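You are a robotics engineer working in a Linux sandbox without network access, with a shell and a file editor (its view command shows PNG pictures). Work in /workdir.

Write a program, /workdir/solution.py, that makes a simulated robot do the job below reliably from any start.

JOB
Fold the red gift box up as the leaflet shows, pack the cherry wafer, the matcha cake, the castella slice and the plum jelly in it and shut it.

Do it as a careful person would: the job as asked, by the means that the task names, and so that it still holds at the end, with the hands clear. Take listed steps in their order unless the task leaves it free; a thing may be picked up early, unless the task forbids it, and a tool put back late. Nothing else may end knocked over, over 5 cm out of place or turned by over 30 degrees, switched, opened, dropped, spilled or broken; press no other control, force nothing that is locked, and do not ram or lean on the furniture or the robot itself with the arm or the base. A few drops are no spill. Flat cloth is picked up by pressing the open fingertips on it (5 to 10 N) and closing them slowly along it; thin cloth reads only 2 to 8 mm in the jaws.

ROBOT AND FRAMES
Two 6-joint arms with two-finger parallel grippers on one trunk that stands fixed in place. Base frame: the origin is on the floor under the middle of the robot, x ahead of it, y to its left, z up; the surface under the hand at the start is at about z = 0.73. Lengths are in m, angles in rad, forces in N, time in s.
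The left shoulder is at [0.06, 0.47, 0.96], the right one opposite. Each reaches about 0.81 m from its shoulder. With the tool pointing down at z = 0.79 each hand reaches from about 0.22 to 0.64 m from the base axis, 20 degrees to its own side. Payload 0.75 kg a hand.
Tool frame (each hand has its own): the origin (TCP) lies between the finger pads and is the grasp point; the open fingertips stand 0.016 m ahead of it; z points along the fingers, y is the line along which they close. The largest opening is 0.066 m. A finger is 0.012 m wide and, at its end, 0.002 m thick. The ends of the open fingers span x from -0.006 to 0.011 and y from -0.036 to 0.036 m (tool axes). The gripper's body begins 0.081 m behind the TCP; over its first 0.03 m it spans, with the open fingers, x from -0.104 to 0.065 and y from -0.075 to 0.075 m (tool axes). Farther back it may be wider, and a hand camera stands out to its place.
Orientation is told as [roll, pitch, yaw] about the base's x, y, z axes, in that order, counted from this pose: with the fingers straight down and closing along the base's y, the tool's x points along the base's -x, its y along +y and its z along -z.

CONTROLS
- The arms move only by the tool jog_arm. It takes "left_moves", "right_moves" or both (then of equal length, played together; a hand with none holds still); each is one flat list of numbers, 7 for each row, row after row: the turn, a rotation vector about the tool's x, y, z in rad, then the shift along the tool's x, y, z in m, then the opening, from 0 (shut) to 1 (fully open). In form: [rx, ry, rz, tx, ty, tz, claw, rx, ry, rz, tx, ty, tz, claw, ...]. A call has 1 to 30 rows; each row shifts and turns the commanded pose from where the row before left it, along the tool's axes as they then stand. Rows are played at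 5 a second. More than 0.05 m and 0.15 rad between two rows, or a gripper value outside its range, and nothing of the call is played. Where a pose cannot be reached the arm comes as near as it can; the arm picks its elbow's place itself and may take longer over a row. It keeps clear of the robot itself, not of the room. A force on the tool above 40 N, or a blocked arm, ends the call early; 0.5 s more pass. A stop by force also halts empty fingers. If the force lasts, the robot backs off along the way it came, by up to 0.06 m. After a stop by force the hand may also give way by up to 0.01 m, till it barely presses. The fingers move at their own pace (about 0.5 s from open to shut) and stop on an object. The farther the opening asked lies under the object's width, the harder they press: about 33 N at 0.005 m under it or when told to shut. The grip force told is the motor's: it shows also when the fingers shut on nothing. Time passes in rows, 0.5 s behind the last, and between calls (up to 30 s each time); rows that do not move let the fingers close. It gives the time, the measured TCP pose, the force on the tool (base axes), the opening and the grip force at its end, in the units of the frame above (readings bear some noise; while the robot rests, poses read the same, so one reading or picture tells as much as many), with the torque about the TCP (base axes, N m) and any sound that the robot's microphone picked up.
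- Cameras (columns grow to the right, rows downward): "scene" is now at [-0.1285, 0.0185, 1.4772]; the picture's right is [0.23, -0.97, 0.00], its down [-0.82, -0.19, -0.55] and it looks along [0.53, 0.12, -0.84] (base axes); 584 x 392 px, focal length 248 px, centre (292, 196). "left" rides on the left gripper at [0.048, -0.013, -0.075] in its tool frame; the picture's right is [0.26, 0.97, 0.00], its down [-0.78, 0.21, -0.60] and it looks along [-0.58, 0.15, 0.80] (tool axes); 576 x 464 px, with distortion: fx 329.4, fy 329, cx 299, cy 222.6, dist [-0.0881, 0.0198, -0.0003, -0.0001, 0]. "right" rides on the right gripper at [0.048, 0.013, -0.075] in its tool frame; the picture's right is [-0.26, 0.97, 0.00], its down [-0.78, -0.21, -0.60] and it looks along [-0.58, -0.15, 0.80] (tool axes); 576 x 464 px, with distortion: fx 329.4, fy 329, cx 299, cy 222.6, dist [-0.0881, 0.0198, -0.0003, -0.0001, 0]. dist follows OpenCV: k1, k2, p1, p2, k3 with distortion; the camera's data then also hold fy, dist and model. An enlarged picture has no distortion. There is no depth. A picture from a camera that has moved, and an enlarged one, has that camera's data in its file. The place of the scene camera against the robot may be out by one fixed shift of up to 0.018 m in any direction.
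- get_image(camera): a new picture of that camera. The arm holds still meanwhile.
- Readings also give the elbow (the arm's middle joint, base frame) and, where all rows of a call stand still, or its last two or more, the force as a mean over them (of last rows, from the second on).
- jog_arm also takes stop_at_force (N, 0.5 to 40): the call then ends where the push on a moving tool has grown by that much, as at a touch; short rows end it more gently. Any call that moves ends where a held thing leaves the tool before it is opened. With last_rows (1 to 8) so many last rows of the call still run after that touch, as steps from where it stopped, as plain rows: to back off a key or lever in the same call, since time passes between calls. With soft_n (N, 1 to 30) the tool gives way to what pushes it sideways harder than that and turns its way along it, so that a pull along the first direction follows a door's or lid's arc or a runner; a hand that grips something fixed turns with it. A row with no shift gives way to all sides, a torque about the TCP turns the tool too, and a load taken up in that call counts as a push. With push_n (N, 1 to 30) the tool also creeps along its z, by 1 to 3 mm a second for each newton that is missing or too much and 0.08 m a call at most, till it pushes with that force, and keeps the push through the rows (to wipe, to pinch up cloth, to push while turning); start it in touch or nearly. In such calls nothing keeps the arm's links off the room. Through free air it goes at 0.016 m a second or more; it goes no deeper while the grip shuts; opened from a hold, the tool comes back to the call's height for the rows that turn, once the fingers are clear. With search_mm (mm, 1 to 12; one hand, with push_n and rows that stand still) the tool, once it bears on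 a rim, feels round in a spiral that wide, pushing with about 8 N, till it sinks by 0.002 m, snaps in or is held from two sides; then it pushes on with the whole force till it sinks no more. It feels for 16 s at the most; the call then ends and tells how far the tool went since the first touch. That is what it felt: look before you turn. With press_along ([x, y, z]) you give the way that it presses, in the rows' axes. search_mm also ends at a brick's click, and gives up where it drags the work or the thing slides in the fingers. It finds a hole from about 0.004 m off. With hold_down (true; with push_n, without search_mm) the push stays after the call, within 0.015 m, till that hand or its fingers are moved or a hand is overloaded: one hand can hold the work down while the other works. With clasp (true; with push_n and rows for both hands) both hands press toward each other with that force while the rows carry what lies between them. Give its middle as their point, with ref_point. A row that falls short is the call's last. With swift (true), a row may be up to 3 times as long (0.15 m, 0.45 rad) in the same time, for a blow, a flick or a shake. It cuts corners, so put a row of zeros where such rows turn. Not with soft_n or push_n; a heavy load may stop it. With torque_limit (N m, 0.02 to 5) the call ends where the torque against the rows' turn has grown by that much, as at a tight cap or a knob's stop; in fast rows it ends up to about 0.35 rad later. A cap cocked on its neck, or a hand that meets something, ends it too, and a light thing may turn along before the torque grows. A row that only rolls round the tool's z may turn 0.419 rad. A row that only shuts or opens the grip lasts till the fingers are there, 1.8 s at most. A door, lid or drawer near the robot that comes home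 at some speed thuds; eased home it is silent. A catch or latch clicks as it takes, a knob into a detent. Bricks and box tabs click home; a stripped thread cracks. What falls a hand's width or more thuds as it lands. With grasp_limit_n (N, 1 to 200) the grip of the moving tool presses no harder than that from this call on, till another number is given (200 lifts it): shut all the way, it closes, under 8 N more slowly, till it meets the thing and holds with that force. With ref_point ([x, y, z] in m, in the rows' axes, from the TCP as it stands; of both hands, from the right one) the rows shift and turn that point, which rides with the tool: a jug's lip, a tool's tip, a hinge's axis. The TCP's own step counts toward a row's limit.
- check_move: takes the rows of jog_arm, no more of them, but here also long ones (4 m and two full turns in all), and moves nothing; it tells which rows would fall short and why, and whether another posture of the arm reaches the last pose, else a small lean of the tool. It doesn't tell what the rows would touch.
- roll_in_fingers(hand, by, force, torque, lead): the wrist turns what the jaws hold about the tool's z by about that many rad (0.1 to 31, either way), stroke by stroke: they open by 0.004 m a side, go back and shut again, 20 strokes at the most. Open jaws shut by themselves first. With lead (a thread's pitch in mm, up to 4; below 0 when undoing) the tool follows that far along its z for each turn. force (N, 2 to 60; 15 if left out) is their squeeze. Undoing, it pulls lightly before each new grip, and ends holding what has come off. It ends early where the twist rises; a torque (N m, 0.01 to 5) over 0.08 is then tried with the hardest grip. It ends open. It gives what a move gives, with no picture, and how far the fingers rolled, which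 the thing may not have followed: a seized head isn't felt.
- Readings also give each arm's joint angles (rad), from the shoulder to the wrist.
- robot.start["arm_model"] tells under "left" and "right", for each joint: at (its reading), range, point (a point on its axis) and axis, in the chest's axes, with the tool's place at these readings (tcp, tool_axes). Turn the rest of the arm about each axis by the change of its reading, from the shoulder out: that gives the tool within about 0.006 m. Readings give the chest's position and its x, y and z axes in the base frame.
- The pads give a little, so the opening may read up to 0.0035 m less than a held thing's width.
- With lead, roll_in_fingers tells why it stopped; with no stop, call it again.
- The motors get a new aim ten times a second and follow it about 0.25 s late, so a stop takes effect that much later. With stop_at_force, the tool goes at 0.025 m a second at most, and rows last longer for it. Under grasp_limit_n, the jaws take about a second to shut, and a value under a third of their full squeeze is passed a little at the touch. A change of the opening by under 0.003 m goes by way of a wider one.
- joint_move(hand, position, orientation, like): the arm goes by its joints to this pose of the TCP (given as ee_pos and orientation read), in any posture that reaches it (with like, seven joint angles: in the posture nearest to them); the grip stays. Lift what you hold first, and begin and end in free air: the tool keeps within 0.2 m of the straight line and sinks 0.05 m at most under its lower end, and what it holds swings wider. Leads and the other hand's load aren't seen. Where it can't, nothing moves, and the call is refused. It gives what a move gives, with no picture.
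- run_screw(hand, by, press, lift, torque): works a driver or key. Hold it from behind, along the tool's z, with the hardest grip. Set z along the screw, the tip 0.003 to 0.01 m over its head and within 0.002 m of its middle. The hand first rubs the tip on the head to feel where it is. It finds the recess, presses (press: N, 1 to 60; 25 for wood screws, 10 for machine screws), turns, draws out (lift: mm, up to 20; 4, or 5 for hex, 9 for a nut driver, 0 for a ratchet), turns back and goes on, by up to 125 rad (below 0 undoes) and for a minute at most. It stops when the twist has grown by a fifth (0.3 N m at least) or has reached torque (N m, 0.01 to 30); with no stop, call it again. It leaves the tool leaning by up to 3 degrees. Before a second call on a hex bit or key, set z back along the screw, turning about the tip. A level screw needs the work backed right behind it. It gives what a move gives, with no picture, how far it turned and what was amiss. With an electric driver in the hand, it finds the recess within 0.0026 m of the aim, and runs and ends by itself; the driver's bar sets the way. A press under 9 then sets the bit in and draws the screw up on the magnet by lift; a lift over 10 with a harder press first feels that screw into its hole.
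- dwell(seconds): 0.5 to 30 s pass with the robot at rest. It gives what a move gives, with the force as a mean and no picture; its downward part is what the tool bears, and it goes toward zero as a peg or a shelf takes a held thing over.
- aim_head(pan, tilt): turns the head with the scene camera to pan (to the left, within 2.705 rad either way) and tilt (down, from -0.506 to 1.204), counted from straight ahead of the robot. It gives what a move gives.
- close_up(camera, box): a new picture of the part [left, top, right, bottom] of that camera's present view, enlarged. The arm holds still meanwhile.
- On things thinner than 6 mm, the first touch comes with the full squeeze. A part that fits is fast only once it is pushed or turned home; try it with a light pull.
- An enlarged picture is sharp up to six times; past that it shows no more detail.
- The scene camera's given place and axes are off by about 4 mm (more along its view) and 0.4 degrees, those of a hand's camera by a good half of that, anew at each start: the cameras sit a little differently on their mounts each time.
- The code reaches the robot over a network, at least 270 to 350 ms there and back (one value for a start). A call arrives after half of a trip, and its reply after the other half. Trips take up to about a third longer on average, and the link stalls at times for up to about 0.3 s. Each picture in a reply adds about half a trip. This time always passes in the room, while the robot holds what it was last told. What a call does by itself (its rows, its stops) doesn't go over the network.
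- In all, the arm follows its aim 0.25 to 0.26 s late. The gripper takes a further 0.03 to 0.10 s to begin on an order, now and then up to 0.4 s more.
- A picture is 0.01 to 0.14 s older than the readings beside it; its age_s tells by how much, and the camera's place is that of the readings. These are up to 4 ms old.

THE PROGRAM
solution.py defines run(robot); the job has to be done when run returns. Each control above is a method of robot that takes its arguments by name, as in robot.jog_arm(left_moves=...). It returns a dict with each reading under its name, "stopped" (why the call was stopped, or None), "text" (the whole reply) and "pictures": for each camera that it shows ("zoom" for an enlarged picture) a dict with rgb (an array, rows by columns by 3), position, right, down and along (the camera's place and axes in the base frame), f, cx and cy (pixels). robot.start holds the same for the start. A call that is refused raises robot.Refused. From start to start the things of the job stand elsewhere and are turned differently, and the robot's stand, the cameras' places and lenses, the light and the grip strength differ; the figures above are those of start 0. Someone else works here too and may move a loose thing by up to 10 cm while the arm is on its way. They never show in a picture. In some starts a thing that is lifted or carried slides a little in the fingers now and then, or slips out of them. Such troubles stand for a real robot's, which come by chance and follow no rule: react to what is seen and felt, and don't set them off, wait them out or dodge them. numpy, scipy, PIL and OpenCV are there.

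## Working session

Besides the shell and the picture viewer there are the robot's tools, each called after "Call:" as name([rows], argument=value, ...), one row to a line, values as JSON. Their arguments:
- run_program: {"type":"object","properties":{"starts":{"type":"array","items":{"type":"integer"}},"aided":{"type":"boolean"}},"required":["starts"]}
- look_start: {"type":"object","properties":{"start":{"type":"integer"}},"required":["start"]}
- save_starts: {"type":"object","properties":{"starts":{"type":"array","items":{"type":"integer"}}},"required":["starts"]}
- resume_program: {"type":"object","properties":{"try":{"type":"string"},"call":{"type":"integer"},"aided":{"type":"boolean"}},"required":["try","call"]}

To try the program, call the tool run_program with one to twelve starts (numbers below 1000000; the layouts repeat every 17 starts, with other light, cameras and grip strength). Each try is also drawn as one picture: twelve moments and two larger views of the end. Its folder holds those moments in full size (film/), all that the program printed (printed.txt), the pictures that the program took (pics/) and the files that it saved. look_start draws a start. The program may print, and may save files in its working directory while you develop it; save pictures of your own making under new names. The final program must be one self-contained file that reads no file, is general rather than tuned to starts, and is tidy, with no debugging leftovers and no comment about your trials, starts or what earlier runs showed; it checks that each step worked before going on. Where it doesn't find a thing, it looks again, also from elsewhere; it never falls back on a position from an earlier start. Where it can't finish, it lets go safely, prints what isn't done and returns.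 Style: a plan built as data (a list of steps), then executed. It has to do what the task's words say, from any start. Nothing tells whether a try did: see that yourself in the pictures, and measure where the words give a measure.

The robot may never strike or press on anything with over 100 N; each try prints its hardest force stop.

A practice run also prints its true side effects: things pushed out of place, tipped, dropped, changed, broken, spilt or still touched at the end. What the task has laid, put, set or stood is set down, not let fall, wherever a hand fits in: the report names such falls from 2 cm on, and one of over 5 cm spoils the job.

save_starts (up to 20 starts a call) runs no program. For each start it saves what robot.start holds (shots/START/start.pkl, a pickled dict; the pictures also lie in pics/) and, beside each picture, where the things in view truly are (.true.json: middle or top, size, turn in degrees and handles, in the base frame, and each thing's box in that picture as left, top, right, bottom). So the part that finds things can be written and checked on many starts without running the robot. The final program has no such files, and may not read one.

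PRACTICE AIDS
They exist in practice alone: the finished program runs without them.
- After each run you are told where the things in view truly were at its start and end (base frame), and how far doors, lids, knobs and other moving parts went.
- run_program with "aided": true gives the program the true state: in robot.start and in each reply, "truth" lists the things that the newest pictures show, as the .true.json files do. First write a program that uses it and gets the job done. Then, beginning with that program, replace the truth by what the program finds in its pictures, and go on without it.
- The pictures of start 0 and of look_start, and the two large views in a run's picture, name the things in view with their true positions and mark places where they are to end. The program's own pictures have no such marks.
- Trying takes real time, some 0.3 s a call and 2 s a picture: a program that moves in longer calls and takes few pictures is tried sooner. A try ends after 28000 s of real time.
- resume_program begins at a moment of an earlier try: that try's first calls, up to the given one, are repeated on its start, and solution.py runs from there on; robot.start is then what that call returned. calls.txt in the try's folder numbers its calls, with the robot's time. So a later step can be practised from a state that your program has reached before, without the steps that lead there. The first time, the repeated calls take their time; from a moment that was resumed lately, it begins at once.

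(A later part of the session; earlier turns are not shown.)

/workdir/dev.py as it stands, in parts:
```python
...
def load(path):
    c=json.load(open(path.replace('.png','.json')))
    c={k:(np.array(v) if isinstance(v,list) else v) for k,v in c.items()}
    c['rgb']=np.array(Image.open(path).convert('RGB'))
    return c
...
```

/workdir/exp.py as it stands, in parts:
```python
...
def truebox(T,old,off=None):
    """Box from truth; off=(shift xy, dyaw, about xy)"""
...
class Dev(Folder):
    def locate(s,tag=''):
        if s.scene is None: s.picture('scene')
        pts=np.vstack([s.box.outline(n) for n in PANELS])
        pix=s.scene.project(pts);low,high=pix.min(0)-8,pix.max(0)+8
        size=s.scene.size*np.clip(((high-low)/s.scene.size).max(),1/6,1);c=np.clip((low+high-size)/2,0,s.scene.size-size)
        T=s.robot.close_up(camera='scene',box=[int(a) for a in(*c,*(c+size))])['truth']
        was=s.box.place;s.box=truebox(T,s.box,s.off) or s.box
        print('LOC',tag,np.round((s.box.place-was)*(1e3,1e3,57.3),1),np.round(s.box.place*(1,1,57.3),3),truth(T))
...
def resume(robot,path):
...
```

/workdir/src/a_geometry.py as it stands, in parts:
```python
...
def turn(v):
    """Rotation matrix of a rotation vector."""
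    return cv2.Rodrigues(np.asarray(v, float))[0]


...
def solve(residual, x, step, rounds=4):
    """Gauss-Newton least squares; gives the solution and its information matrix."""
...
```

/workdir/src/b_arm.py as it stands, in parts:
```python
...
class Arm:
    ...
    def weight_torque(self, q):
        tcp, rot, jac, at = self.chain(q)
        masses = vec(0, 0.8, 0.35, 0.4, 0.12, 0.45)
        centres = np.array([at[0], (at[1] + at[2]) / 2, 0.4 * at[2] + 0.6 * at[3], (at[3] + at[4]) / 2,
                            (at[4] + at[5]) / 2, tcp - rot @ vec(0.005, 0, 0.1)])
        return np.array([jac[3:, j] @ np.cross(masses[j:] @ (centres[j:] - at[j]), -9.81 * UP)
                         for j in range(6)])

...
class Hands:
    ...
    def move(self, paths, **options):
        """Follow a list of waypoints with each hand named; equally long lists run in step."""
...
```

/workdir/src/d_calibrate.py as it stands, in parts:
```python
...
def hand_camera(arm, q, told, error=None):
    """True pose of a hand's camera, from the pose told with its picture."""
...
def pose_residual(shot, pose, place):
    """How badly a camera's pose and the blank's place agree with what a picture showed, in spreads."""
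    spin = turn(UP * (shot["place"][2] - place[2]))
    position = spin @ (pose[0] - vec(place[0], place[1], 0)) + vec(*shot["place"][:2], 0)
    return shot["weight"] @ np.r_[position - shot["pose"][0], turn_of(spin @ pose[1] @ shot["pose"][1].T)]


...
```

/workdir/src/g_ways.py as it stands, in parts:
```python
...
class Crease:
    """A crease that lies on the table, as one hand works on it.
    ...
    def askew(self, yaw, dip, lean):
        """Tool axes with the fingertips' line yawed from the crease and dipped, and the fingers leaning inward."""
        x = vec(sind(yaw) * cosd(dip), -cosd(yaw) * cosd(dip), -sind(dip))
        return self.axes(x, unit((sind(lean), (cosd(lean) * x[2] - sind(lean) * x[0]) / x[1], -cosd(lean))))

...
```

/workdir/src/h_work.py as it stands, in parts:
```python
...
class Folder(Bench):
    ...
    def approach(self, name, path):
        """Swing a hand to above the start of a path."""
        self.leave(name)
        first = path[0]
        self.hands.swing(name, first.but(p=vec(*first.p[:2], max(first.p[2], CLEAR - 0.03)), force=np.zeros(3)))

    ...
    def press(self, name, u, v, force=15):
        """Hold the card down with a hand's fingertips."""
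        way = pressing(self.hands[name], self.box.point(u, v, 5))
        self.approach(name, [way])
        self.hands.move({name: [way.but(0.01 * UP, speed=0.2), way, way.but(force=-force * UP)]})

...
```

```bash
cd /workdir; cat > /tmp/t.py <<'EOF'
import sys;sys.path.insert(0,'/workdir')
from exp import *
d=pickle.load(open('/workdir/runs/009_start6/state.pkl','rb'));looks=pickle.load(open('/workdir/runs/028_start6/looks.pkl','rb'))
s=pickle.load(open('/workdir/shots/6/start.pkl','rb'))
for h in HANDS:
  for mode in ('tilt','tilt+sag','sag'):
    A=Arm(s,h);vars(A).update(d[0][h]);place=d[2];S=A.shoulder
    def cam(k,e):
        dq=np.zeros(15)
        if 'sag' in mode: dq[:6]=A.weight_torque(k['q'])*vec(0,e[17],e[18],0,e[19],0)
        p,r=hand_camera(A,k['q'],k['told'],e[:15]+dq)
        t=turn(vec(e[15],e[16],0)) if 'tilt' in mode else np.eye(3)
        return S+t@(p-S),t@r
    def res(e): return np.concatenate([pose_residual(k,cam(k,e),place) for k in looks[h]]+[e/np.r_[ERROR_SPREAD,[0.01]*5]])
    e=solve(res,np.r_[A.error,[0]*5],1e-5,4)[0];print(h,mode,(res(e)**2).sum());print(np.round(e*1e3,1))
EOF
python3 /tmp/t.py
cat > solution.py <<'EOF'
import sys;sys.path.insert(0,'/workdir')
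from exp import *
def run(robot):
    s=resume(robot,'009_start6/state.pkl');H=s.hands;F,L='right','left'
    s.locate()
    c=Crease(s.box,'near side',F,30,1)
    s.press(L,116,60)
    s.approach(F,c.pry())
    CA,CB=-1.2*MM,8.5*MM
    def z(): return ''.join('%d'%round(t['centre'][2]*1e3-731.5) for t in H.reply['truth'] if t['name']=='red gift box left side')
    for x,seq in ((CA,[(-14,-2,10),(-14,3,25),(-14,18,34),(15,18,38),(14,14,42)]),
                  (CA,[(-14,-2,10),(-14,30,20),(15,30,25),(20,25,42)]),
                  (CA,[(-14,-2,10),(-14,20,15),(15,20,20),(14,14,42)]),
                  (CA,[(-14,-2,10),(-14,-2,25),(-14,-2,42),(0,0,42)]),
                  (CB,[(14,2,10),(14,2,25),(14,2,42),(0,0,42)]),
                  (CB,[(14,2,10),(14,-15,20),(-12,-15,25),(0,0,42)]),
                  (CB,[(20,15,10),(20,15,25),(20,15,42),(14,14,42)]),
                  ):
        s.box=truebox(H.reply['truth'],s.box,s.off);c=Crease(s.box,'near side',F,30,1)
        def way(out,up,r,push=0.0,speed=0.03): return c.way(-48.3-out,up,c.askew(*r),66,-1,push=push,speed=speed,x=x)
        f=seq[0];o=''
        H.move({F:[way(9,30,f,0,0.1),way(7,8,f,0,0.1),way(7,0.5,f),way(0,0.5,f),way(0,0,f,2.5),way(0,12,f,2.5,0.02)]})
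        def lg():
            a=H[F];return ' z%s %s'%(z(),np.round(c.basis.T@(a.tip(a.way.at)[0]-a.way.p)*1e3).astype(int))
        o+=lg()
        for r in seq[1:]: H.move({F:way(0,14,r,2.5)});o+=lg()
        H.move({F:way(-6,8,r,0)});o+=lg()
        print(x,seq,o)
        H.move({F:[way(9,4,r),way(9,30,r)]})
EOF
```

```text
left tilt 25.864161968309773
[-22.    0.4   1.6  48.2 -34.9 -64.3  -2.7   1.    1.9   2.    1.   -0.6  -0.1   2.7   0.2  -2.4  -1.1   0.    0.    0. ]
left tilt+sag 24.713255593105444
[-21.9   2.1   1.9  48.2 -34.9 -64.3  -2.9   1.2   2.2   2.    1.   -0.5  -0.1   2.7   0.2  -2.3  -1.1  -0.1  -0.6  -0.1]
left sag 31.478042005856878
[-21.5   0.2   2.7  48.8 -34.8 -64.2  -2.8   1.3   2.3   2.    1.   -0.3   0.2   2.1   0.2  -0.   -0.   -0.2  -0.8  -1.4]
right tilt 16.67365606717634
[ -3.2   8.    4.   24.7 -15.7  24.6   6.   -3.2   0.5   1.2  -1.3   0.   -1.2  -1.1   0.3   0.5  -9.3   0.    0.    0. ]
right tilt+sag 16.528285727440597
[ -3.2   8.9   3.4  24.7 -15.7  24.6   6.   -3.2   0.5   1.2  -1.3   0.   -1.3  -1.    0.3   0.5  -9.3  -0.1   0.2   0.4]
right sag 128.4875516047744
[ -7.6   2.8   3.   20.4 -15.4  21.6   5.   -1.1   0.    1.2  -1.4  -0.2   0.3  -1.2   0.3  -0.    0.   -0.5   1.5  -3. ]
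```

Call:
resume_program(try="009_start6", call=35, aided=true)

```text
start 6: the program crashed; ended at 132 s after 30 calls; force stops 0; side effects: gb box right side is still touched; picture: runs/030_start6/film.png
truly, at the start (base frame, m): red gift box middle [0.454, -0.016, 0.731], turned 5.0 degrees; cherry wafer middle [0.376, 0.439, 0.743], turned -66.0 degrees; red gift box inside top [0.454, -0.014, 0.733], turned 5.0 degrees; matcha cake middle [0.369, -0.412, 0.743], turned 13.0 degrees; castella slice middle [0.469, 0.476, 0.743], turned -71.0 degrees; plum jelly middle [0.341, -0.316, 0.743], turned 22.0 degrees; red gift box left front ear middle [0.349, -0.134, 0.731], turned to -0.0 degrees (shut 90.0, open 0.0); red gift box left side middle [0.339, -0.027, 0.731], turned to 0.0 degrees (shut 90.0, open 0.0); red gift box left lid wing middle [0.329, 0.183, 0.731], turned to 0.0 degrees (shut 90.0, open 0.0); red gift box front wall middle [0.464, -0.121, 0.731], turned to -0.0 degrees (shut 90.0, open 0.0); red gift box lid middle [0.434, 0.19, 0.731], turned to 0.0 degrees (shut 90.0, open 0.0); red gift box wall top middle [0.466, -0.148, 0.731], turned to -0.0 degrees (shut 90.0, open 0.0); red gift box inner wall middle [0.469, -0.175, 0.731], turned to 0.0 degrees (shut 90.0, open 0.0); red gift box lid flap middle [0.425, 0.285, 0.731], turned to 0.0 degrees (shut 90.0, open 0.0); red gift box left back ear middle [0.329, 0.078, 0.731], turned to 0.0 degrees (shut 90.0, open 0.0); red gift box back wall middle [0.444, 0.09, 0.731], turned to -0.0 degrees (shut 90.0, open 0.0)
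truly, at the end (base frame, m): red gift box middle [0.46, -0.021, 0.732], turned 8.0 degrees; cherry wafer middle [0.376, 0.439, 0.743], turned -66.0 degrees; red gift box inside top [0.46, -0.019, 0.733], turned 8.0 degrees; castella slice middle [0.469, 0.476, 0.743], turned -71.0 degrees; plum jelly middle [0.341, -0.316, 0.743], turned 22.0 degrees; red gift box right back ear middle [0.56, 0.099, 0.732], turned to 0.6 degrees (shut 90.0, open 0.0); red gift box right side middle [0.575, -0.005, 0.731], turned to -0.0 degrees (shut 90.0, open 0.0); red gift box left side middle [0.345, -0.036, 0.732], turned to -0.0 degrees (shut 90.0, open 0.0); red gift box left back ear middle [0.331, 0.068, 0.732], turned to 0.1 degrees (shut 90.0, open 0.0); red gift box back wall middle [0.446, 0.084, 0.732], turned to 0.1 degrees (shut 90.0, open 0.0); red gift box right lid wing middle [0.536, 0.201, 0.732], turned to 0.6 degrees (shut 90.0, open 0.0); red gift box left front ear middle [0.36, -0.143, 0.732], turned to -0.0 degrees (shut 90.0, open 0.0); red gift box right front ear middle [0.589, -0.112, 0.732], turned to 0.0 degrees (shut 90.0, open 0.0); red gift box lid middle [0.432, 0.184, 0.732], turned to -0.1 degrees (shut 90.0, open 0.0); red gift box left lid wing middle [0.327, 0.173, 0.732], turned to -0.0 degrees (shut 90.0, open 0.0); red gift box front wall middle [0.474, -0.125, 0.732], turned to -0.0 degrees (shut 90.0, open 0.0)
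truly, parts that move: red gift box left front ear turns from 90 (shut) to 0 (open) degrees: -0 at the start, -0.1 to -0 on the way, -0 at the end; red gift box left side turns from 90 (shut) to 0 (open) degrees: 0 at the start, -0.1 to 0.8 on the way, -0 at the end; red gift box left lid wing turns from 90 (shut) to 0 (open) degrees: 0 at the start, 0 to 0 on the way, -0 at the end; red gift box front wall turns from 90 (shut) to 0 (open) degrees: -0 at the start, -0.1 to -0 on the way, -0 at the end; red gift box lid turns from 90 (shut) to 0 (open) degrees: 0 at the start, -0.1 to 0 on the way, -0.1 at the end; red gift box wall top turns from 90 (shut) to 0 (open) degrees: -0 at the start, -0 to -0 on the way, -0 at the end; red gift box inner wall turns from 90 (shut) to 0 (open) degrees: 0 at the start, 0 to 0 on the way, 0 at the end; red gift box lid flap turns from 90 (shut) to 0 (open) degrees: 0 at the start, 0 to 0 on the way, 0 at the end
LOC  [0.  0.3 0.2] [ 0.46  -0.015  5.927] box [0.454, -0.016, 0.731] 5 tilt 0
-0.0012 [(-14, -2, 10), (-14, 3, 25), (-14, 18, 34), (15, 18, 38), (14, 14, 42)]  z10 [ 2 -4  0] z8 [ 2 -4 -3] z10 [ 2 -3 -2] z0 [16 -8  2] z0 [11 -7  1] z0 [ 3 -1  1]
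-0.0012 [(-14, -2, 10), (-14, 30, 20), (15, 30, 25), (20, 25, 42)]  z8 [ 1 -2 -2] z10 [ 1 -2 -2] z10 [ 1 -1 -1] z12 [ 3 -2 -1] z8 [-2  0 -1]
-0.0012 [(-14, -2, 10), (-14, 20, 15), (15, 20, 20), (14, 14, 42)]  z8 [ 1  0 -1] z0 [12 -7  2] z0 [13 -8  1] z0 [12 -7  1] z0 [ 5 -2  0]
-0.0012 [(-14, -2, 10), (-14, -2, 25), (-14, -2, 42), (0, 0, 42)]  z0 [11 -8  1] z0 [16 -7  2] z0 [15 -5  3] z0 [15 -7  4] z0 [ 4 -4 -1]
Traceback (most recent call last):
  File "solution.py", line 22, in run
    H.move({F:[way(9,30,f,0,0.1),way(7,8,f,0,0.1),way(7,0.5,f),way(0,0.5,f),way(0,0,f,2.5),way(0,12,f,2.5,0.02)]})
    ~~~~~~^^^^^^^^^^^^^^^^^^^^^^^^^^^^^^^^^^^^^^^^^^^^^^^^^^^^^^^^^^^^^^^^^^^^^^^^^^^^^^^^^^^^^^^^^^^^^^^^^^^^^^^^
  File "/workdir/src/b_arm.py", line 227, in move
    rows = {name + "_moves": [a for way in ways[k:k + 30] for a in self[name].row(way)]
                                                                   ~~~~~~~~~~~~~~^^^^^
  File "/workdir/src/b_arm.py", line 177, in row
    raise Trouble("the %s hand cannot reach %s" % (self.name, np.round(way.p, 3)))
a_geometry.Trouble: the right hand cannot reach [ 0.314 -0.011  0.76 ]
```

```bash
cd /workdir && ls && wc -l src/*.py exp.py dev.py && cat src/a_geometry.py src/b_arm.py
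```

```text
FS.pkl
V.pkl
V2.pkl
__pycache__
dev.py
exp.py
fit0.py
fit1.py
fit2.py
geo0.py
kin.py
pics
reach.py
runs
servo.py
servo2.py
shots
solution.py
src
start0
tipcal.py
tipcal2.py
tipcal3.py
tipcal4.py
   69 src/a_geometry.py
  251 src/b_arm.py
  155 src/c_vision.py
   92 src/d_calibrate.py
  118 src/e_robot.py
   67 src/f_box.py
  133 src/g_ways.py
   63 src/h_work.py
  102 exp.py
   31 dev.py
 1081 total
import cv2
import numpy as np
from scipy.ndimage import map_coordinates
from scipy.spatial.transform import Rotation

MM = 0.001
TABLE = 0.730                       # height of the table top
CARD = 3 * MM                       # thickness of the card
UP = np.array([0.0, 0.0, 1.0])
HANDS = ("left", "right")
SIDE = {"left": 1, "right": -1}


class Trouble(Exception):
    """A step could not be done."""


# ---------------------------------------------------------------- geometry

def vec(*a):
    return np.array(a, float)


def unit(v):
    v = np.asarray(v, float)
    return v / np.linalg.norm(v)


def turn(v):
    """Rotation matrix of a rotation vector."""
    return cv2.Rodrigues(np.asarray(v, float))[0]


def turn_of(m):
    """Rotation vector of a rotation matrix."""
    return Rotation.from_matrix(m).as_rotvec()


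def axes(z, y):
    """Tool axes with the fingers along z, closing as nearly along y as can be."""
    z = unit(z)
    y = unit(np.asarray(y, float) - z * (z @ np.asarray(y, float)))
    return np.stack([np.cross(y, z), y, z], 1)


def sind(a):
    return np.sin(np.radians(a))


def cosd(a):
    return np.cos(np.radians(a))


def wrap(a, period=2 * np.pi):
    return (a + period / 2) % period - period / 2


def solve(residual, x, step, rounds=4):
    """Gauss-Newton least squares; gives the solution and its information matrix."""
    x = np.array(x, float)
    step = np.broadcast_to(step, x.shape)
    for _ in range(rounds):
        r = residual(x)
        jac = np.stack([(residual(x + d) - r) / s for d, s in zip(np.diag(step), step)], 1)
        x = x - np.linalg.lstsq(jac, r, rcond=None)[0]
    return x, jac.T @ jac


DOWNWARD = axes(-UP, (0, 1, 0))
from a_geometry import *  # DEV
# -------------------------------------------------------------------- arms

JOINTS = [0, 1, 3, 4, 5, 6]                             # the model's third joint is fixed
STIFFNESS = vec(43, 265, 227, 10, 37, 10)               # N m / rad of the joint servos
FRICTION = vec(5.0, 1.7, 3.5, 3.0, 1.7, 3.0) * 1e-3     # rad of lag without load
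LOAD_FRICTION = 1.9e-3                                  # further rad of lag for each N m
SAG = 3.25e-3                                           # rad for each N m of weight
TIP = vec(0.003, 0, 0.016)                              # middle of the fingers' ends, tool axes
WRIST = vec(0, 0, 0.2)                                  # from the wrist to the TCP, tool axes
REACH = 0.58                                            # of the wrist from the shoulder, with the elbow still bent
JAW = 0.066                                             # widest opening
ROW = 0.2                                               # seconds


class Way:
    """A waypoint: where the tool's point `at` is to be, the tool's axes, its opening and the force to bear there."""

    def __init__(self, p, rot, gap=0.0, force=(0, 0, 0), speed=0.15, at=TIP):
        self.p, self.rot, self.gap, self.at = np.array(p, float), rot, gap, at
        self.force, self.speed = np.array(force, float), speed

    def but(self, shift=0.0, **changes):
        fields = dict(p=self.p + shift, rot=self.rot, gap=self.gap, force=self.force, speed=self.speed, at=self.at)
        return Way(**{**fields, **changes})

    def towards(self, other, s):
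        return Way(self.p + s * (other.p - self.p),
                   turn(s * turn_of(other.rot @ self.rot.T)) @ self.rot,
                   self.gap + s * (other.gap - self.gap),
                   self.force + s * (other.force - self.force), other.speed,
                   self.at + s * (other.at - self.at))

    def rows_to(self, other):
        here = self.p + self.rot @ (other.at - self.at)
        need = max(np.linalg.norm(other.p - here) / (other.speed * ROW),
                   np.linalg.norm(turn_of(other.rot @ self.rot.T)) / 0.11,
                   np.linalg.norm(other.force - self.force) / 3.0,
                   abs(other.gap - self.gap) / 0.02)
        return max(1, int(np.ceil(need - 1e-6)))


class Arm:
    """One arm: its chain, its calibration, and commands that make up for friction and sag."""

    def __init__(self, start, name):
        model, chest = start["arm_model"][name], np.array(start["chest position"])
        self.name, self.side = name, SIDE[name]
        self.zero = np.array(model["at"])[JOINTS]
        self.limits = np.array(model["range"])[JOINTS]
        self.points = np.array(model["point"])[JOINTS] + chest
        self.hinges = np.array([unit(a) for a in np.array(model["axis"])[JOINTS]])
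        self.tcp = np.array(model["tcp"]) + chest
        self.tool = Rotation.from_matrix(np.array(model["tool_axes"]).T).as_matrix()
        self.shoulder = self.points[1]
        self.straight = self.chain(np.zeros(6))
        self.error = np.zeros(15)       # joint zeros, base shift, camera shift, camera turn
        self.read(start)
        self.mount = None               # the hand camera's told pose in tool axes
        self.settle(*self.chain(self.q)[:2], self.width)

    def chain(self, q):
        """TCP, tool axes, Jacobian and joint places at these joint angles."""
        rot, shift, places, hinges = np.eye(3), np.zeros(3), [], []
        for hinge, point, angle in zip(self.hinges, self.points, q - self.zero):
            places.append(rot @ point + shift)
            hinges.append(rot @ hinge)
            step = turn(hinge * angle)
            shift = shift + rot @ (point - step @ point)
            rot = rot @ step
        tcp, places, hinges = rot @ self.tcp + shift, np.array(places), np.array(hinges)
        return tcp, rot @ self.tool, np.vstack([np.cross(hinges, tcp - places).T, hinges.T]), places

    def invert(self, tcp, rot, q):
        """Joint angles near q for a pose, and by how much they miss it."""
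        weight = vec(1, 1, 1, 0.2, 0.2, 0.2)
        for _ in range(60):
            p, r, jac, _ = self.chain(q)
            miss = weight * np.r_[tcp - p, turn_of(rot @ r.T)]
            if np.abs(miss).max() < 2e-5:
                break
            jac = jac * weight[:, None]
            step = jac.T @ np.linalg.solve(jac @ jac.T + 1e-5 * np.eye(6), miss)
            q = np.clip(q + step * min(1.0, 0.3 / np.abs(step).max()), *self.limits.T)
        return q, np.linalg.norm(miss)

    def posture(self, way):
        """Joint angles for a waypoint with the forearm the right way up, and the wrist's distance from the shoulder."""
        _, tool, jac, at = self.straight
        upper, fore, hinges = at[2] - at[1], at[4] - at[2], jac[3:].T
        ahead = np.cross(hinges[1], UP)
        wrist = way.p - way.rot @ (way.at + WRIST) - self.shoulder
        a, b, far = (np.linalg.norm(v) for v in (upper, fore, wrist))
        span = min(far, a + b - 1e-4)
        rise = np.arcsin(wrist[2] / far)
        pitch = np.arctan2(upper[2], upper @ ahead) - rise - np.arccos((a * a + span * span - b * b) / (2 * a * span))
        droop = np.arctan2(fore[2], fore @ ahead) - rise + np.arccos((b * b + span * span - a * a) / (2 * b * span))
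        swing = np.arctan2(np.cross(ahead, wrist) @ hinges[0], ahead @ wrist)
        basis = np.stack([hinges[3], hinges[4], np.cross(hinges[3], hinges[4])], 1)
        m = (turn(hinges[0] * swing) @ turn(hinges[1] * droop) @ basis).T @ way.rot @ tool.T @ basis
        q = vec(swing, pitch, droop - pitch, np.arctan2(m[1, 0], -m[2, 0]), np.arccos(np.clip(m[0, 0], -1, 1)),
                np.arctan2(m[0, 1], m[0, 2]) * np.sign(hinges[3] @ hinges[5]))
        if abs(q[3]) > 2.0:
            q[3:] = wrap(q[3] + np.pi), -q[4], wrap(q[5] + np.pi)
        return q, far

    def weight_torque(self, q):
        tcp, rot, jac, at = self.chain(q)
        masses = vec(0, 0.8, 0.35, 0.4, 0.12, 0.45)
        centres = np.array([at[0], (at[1] + at[2]) / 2, 0.4 * at[2] + 0.6 * at[3], (at[3] + at[4]) / 2,
                            (at[4] + at[5]) / 2, tcp - rot @ vec(0.005, 0, 0.1)])
        return np.array([jac[3:, j] @ np.cross(masses[j:] @ (centres[j:] - at[j]), -9.81 * UP)
                         for j in range(6)])

    def read(self, reply):
        rot = Rotation.from_euler("xyz", reply[self.name + "_orientation"]).as_matrix() @ DOWNWARD
        self.q = self.invert(np.array(reply[self.name + "_ee_pos"]), rot,
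                             np.array(reply[self.name + "_joint angles"])[JOINTS])[0]
        self.width = reply[self.name + "_width"]
        self.felt = np.array(reply[self.name + "_ft_force"])

    def read_camera(self, place, rot):
        """Joint angles from the camera pose told with a picture, which is newer than the last reading."""
        if self.mount is None:
            tcp, tool = self.chain(self.q)[:2]
            self.mount = (tool.T @ (place - tcp), tool.T @ rot)
        tool = rot @ self.mount[1].T
        self.q = self.invert(place - tool @ self.mount[0], tool, self.q)[0]

    def settle(self, tcp, rot, gap):
        """Take this commanded pose as the one that the next rows start from."""
        self.command, self.aim, self.sense = (tcp, rot), self.q, np.zeros(6)
        self.way = Way(*self.tip(), gap)

    def true_tool(self, q, error=None):
        error = self.error if error is None else error
        tcp, rot = self.chain(q + error[:6])[:2]
        return tcp + error[6:9], rot

    def tip(self, at=TIP):
        """Where a point of the tool truly is, and the tool's true axes."""
        tcp, rot = self.true_tool(self.q)
        return tcp + rot @ at, rot

    def borne(self):
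        """The force that the tool bears, judged by how far it lags behind its waypoint."""
        _, rot, jac, _ = self.chain(self.q)
        lever = jac[:3] + np.cross(jac[3:].T, rot @ self.way.at).T
        return self.way.force + np.linalg.solve(lever / STIFFNESS @ lever.T, self.way.p - self.tip(self.way.at)[0])

    def joints_for(self, way, near, rounds=25):
        """Joint angles near `near` for a waypoint, and by how much the fingertips miss it.

        With the wrist nearly straight or the arm stretched, the tool's axes give way before its tip does."""
        weight = vec(1, 1, 1, 0.02, 0.02, 0.02)
        damping = vec(0.002, 0.002, 0.002, 0.004, 0.001, 0.001)
        low, high = self.limits[:, 0] + 0.04, self.limits[:, 1] - 0.04
        low[2] = 0.55
        q = np.array(near, float)
        for k in range(rounds + 2):
            tcp, rot, jac, _ = self.chain(q + self.error[:6])
            miss = np.r_[way.p - tcp - rot @ way.at - self.error[6:9], turn_of(way.rot @ rot.T)]
            jac[:3] += np.cross(jac[3:].T, rot @ way.at).T
            jac = jac * weight[:, None]
            for _ in range(2):
                step = np.linalg.solve(jac.T @ jac + np.diag(damping ** 2), jac.T @ (weight * miss))
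                jac = jac * ~((q <= low) & (step < 0) | (q >= high) & (step > 0))
            q = np.clip(q + step * min(1.0, 0.3 / (np.abs(step).max() + 1e-9)), low, high)
            if np.abs(step).max() < 2e-4:
                break
        return q, np.linalg.norm(miss[:3]), np.linalg.norm(miss[3:])

    def row(self, way):
        """The jog row that brings the fingertips to this waypoint."""
        q, miss, askew = self.joints_for(way, self.aim, 3)
        if miss > 4 * MM or askew > 0.35:
            raise Trouble("the %s hand cannot reach %s" % (self.name, np.round(way.p, 3)))
        self.sense = np.clip(self.sense + (q - self.aim) / 1e-3, -1, 1)
        self.aim, self.way = q, way
        _, rot, jac, _ = self.chain(q)
        push = jac.T @ np.r_[way.force, np.cross(rot @ way.at, way.force)]
        weight = self.weight_torque(q)
        lead = self.sense * (FRICTION + LOAD_FRICTION * np.abs(weight)) - SAG * weight + push / STIFFNESS
        tcp, rot = self.chain(np.clip(q + lead, *self.limits.T))[:2]
        last_tcp, last_rot = self.command
        spin, shift = turn_of(last_rot.T @ rot), last_rot.T @ (tcp - last_tcp)
        spin *= min(1.0, 0.148 / (np.linalg.norm(spin) + 1e-9))
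        shift *= min(1.0, 0.049 / (np.linalg.norm(shift) + 1e-9))
        self.command = (last_tcp + last_rot @ shift, last_rot @ turn(spin))
        return [float(a) for a in (*spin, *shift, np.clip(way.gap / JAW, 0, 1))]


class Hands:
    """Both arms, moved along waypoints."""

    def __init__(self, robot):
        self.robot = robot
        self.arms = {name: Arm(robot.start, name) for name in HANDS}
        self.heard = ""

    def __getitem__(self, name):
        return self.arms[name]

    def take(self, reply):
        for arm in self.arms.values():
            arm.read(reply)
        self.heard += " ".join(line for line in reply["text"].splitlines() if "sound" in line)
        self.reply = reply
        return reply

    def move(self, paths, **options):
        """Follow a list of waypoints with each hand named; equally long lists run in step."""
        paths = {name: [path] if isinstance(path, Way) else list(path) for name, path in paths.items()}
        length = max(map(len, paths.values()))
        last = {name: self[name].way for name in paths}
        fine = {name: [] for name in paths}
        for k in range(length):
            goal = {name: path[min(k, len(path) - 1)] for name, path in paths.items()}
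            n = max(last[name].rows_to(goal[name]) for name in paths)
            for name in paths:
                fine[name] += [last[name].towards(goal[name], (i + 1) / n) for i in range(n)]
            last = goal
        total = len(next(iter(fine.values())))
        for k in range(0, total, 30):
            before = {name: dict(vars(self[name])) for name in paths}
            try:
                rows = {name + "_moves": [a for way in ways[k:k + 30] for a in self[name].row(way)]
                        for name, ways in fine.items()}
            except Trouble:
                for name in paths:
                    vars(self[name]).update(before[name])
                raise
            reply = self.take(self.robot.jog_arm(**rows, **options))
            if reply["stopped"]:
                for name in paths:
                    arm = self[name]
                    arm.settle(*arm.chain(arm.q)[:2], arm.way.gap)
                return reply["stopped"]
        return None

    def swing(self, name, way):
        """Go by the joints, through free air, to a waypoint; the forearm stays the right way up."""
        arm = self[name]
        q, miss, _ = arm.joints_for(way, arm.posture(way)[0])
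        if miss > 4 * MM:
            raise Trouble("the %s hand cannot reach %s" % (name, np.round(way.p, 3)))
        tcp, rot = arm.chain(q)[:2]
        self.take(self.robot.joint_move(
            hand=name, position=tcp.tolist(), like=np.insert(q, 2, 0.0).tolist(),
            orientation=Rotation.from_matrix(rot @ DOWNWARD).as_euler("xyz").tolist()))
        arm.settle(tcp, rot, arm.way.gap)
```

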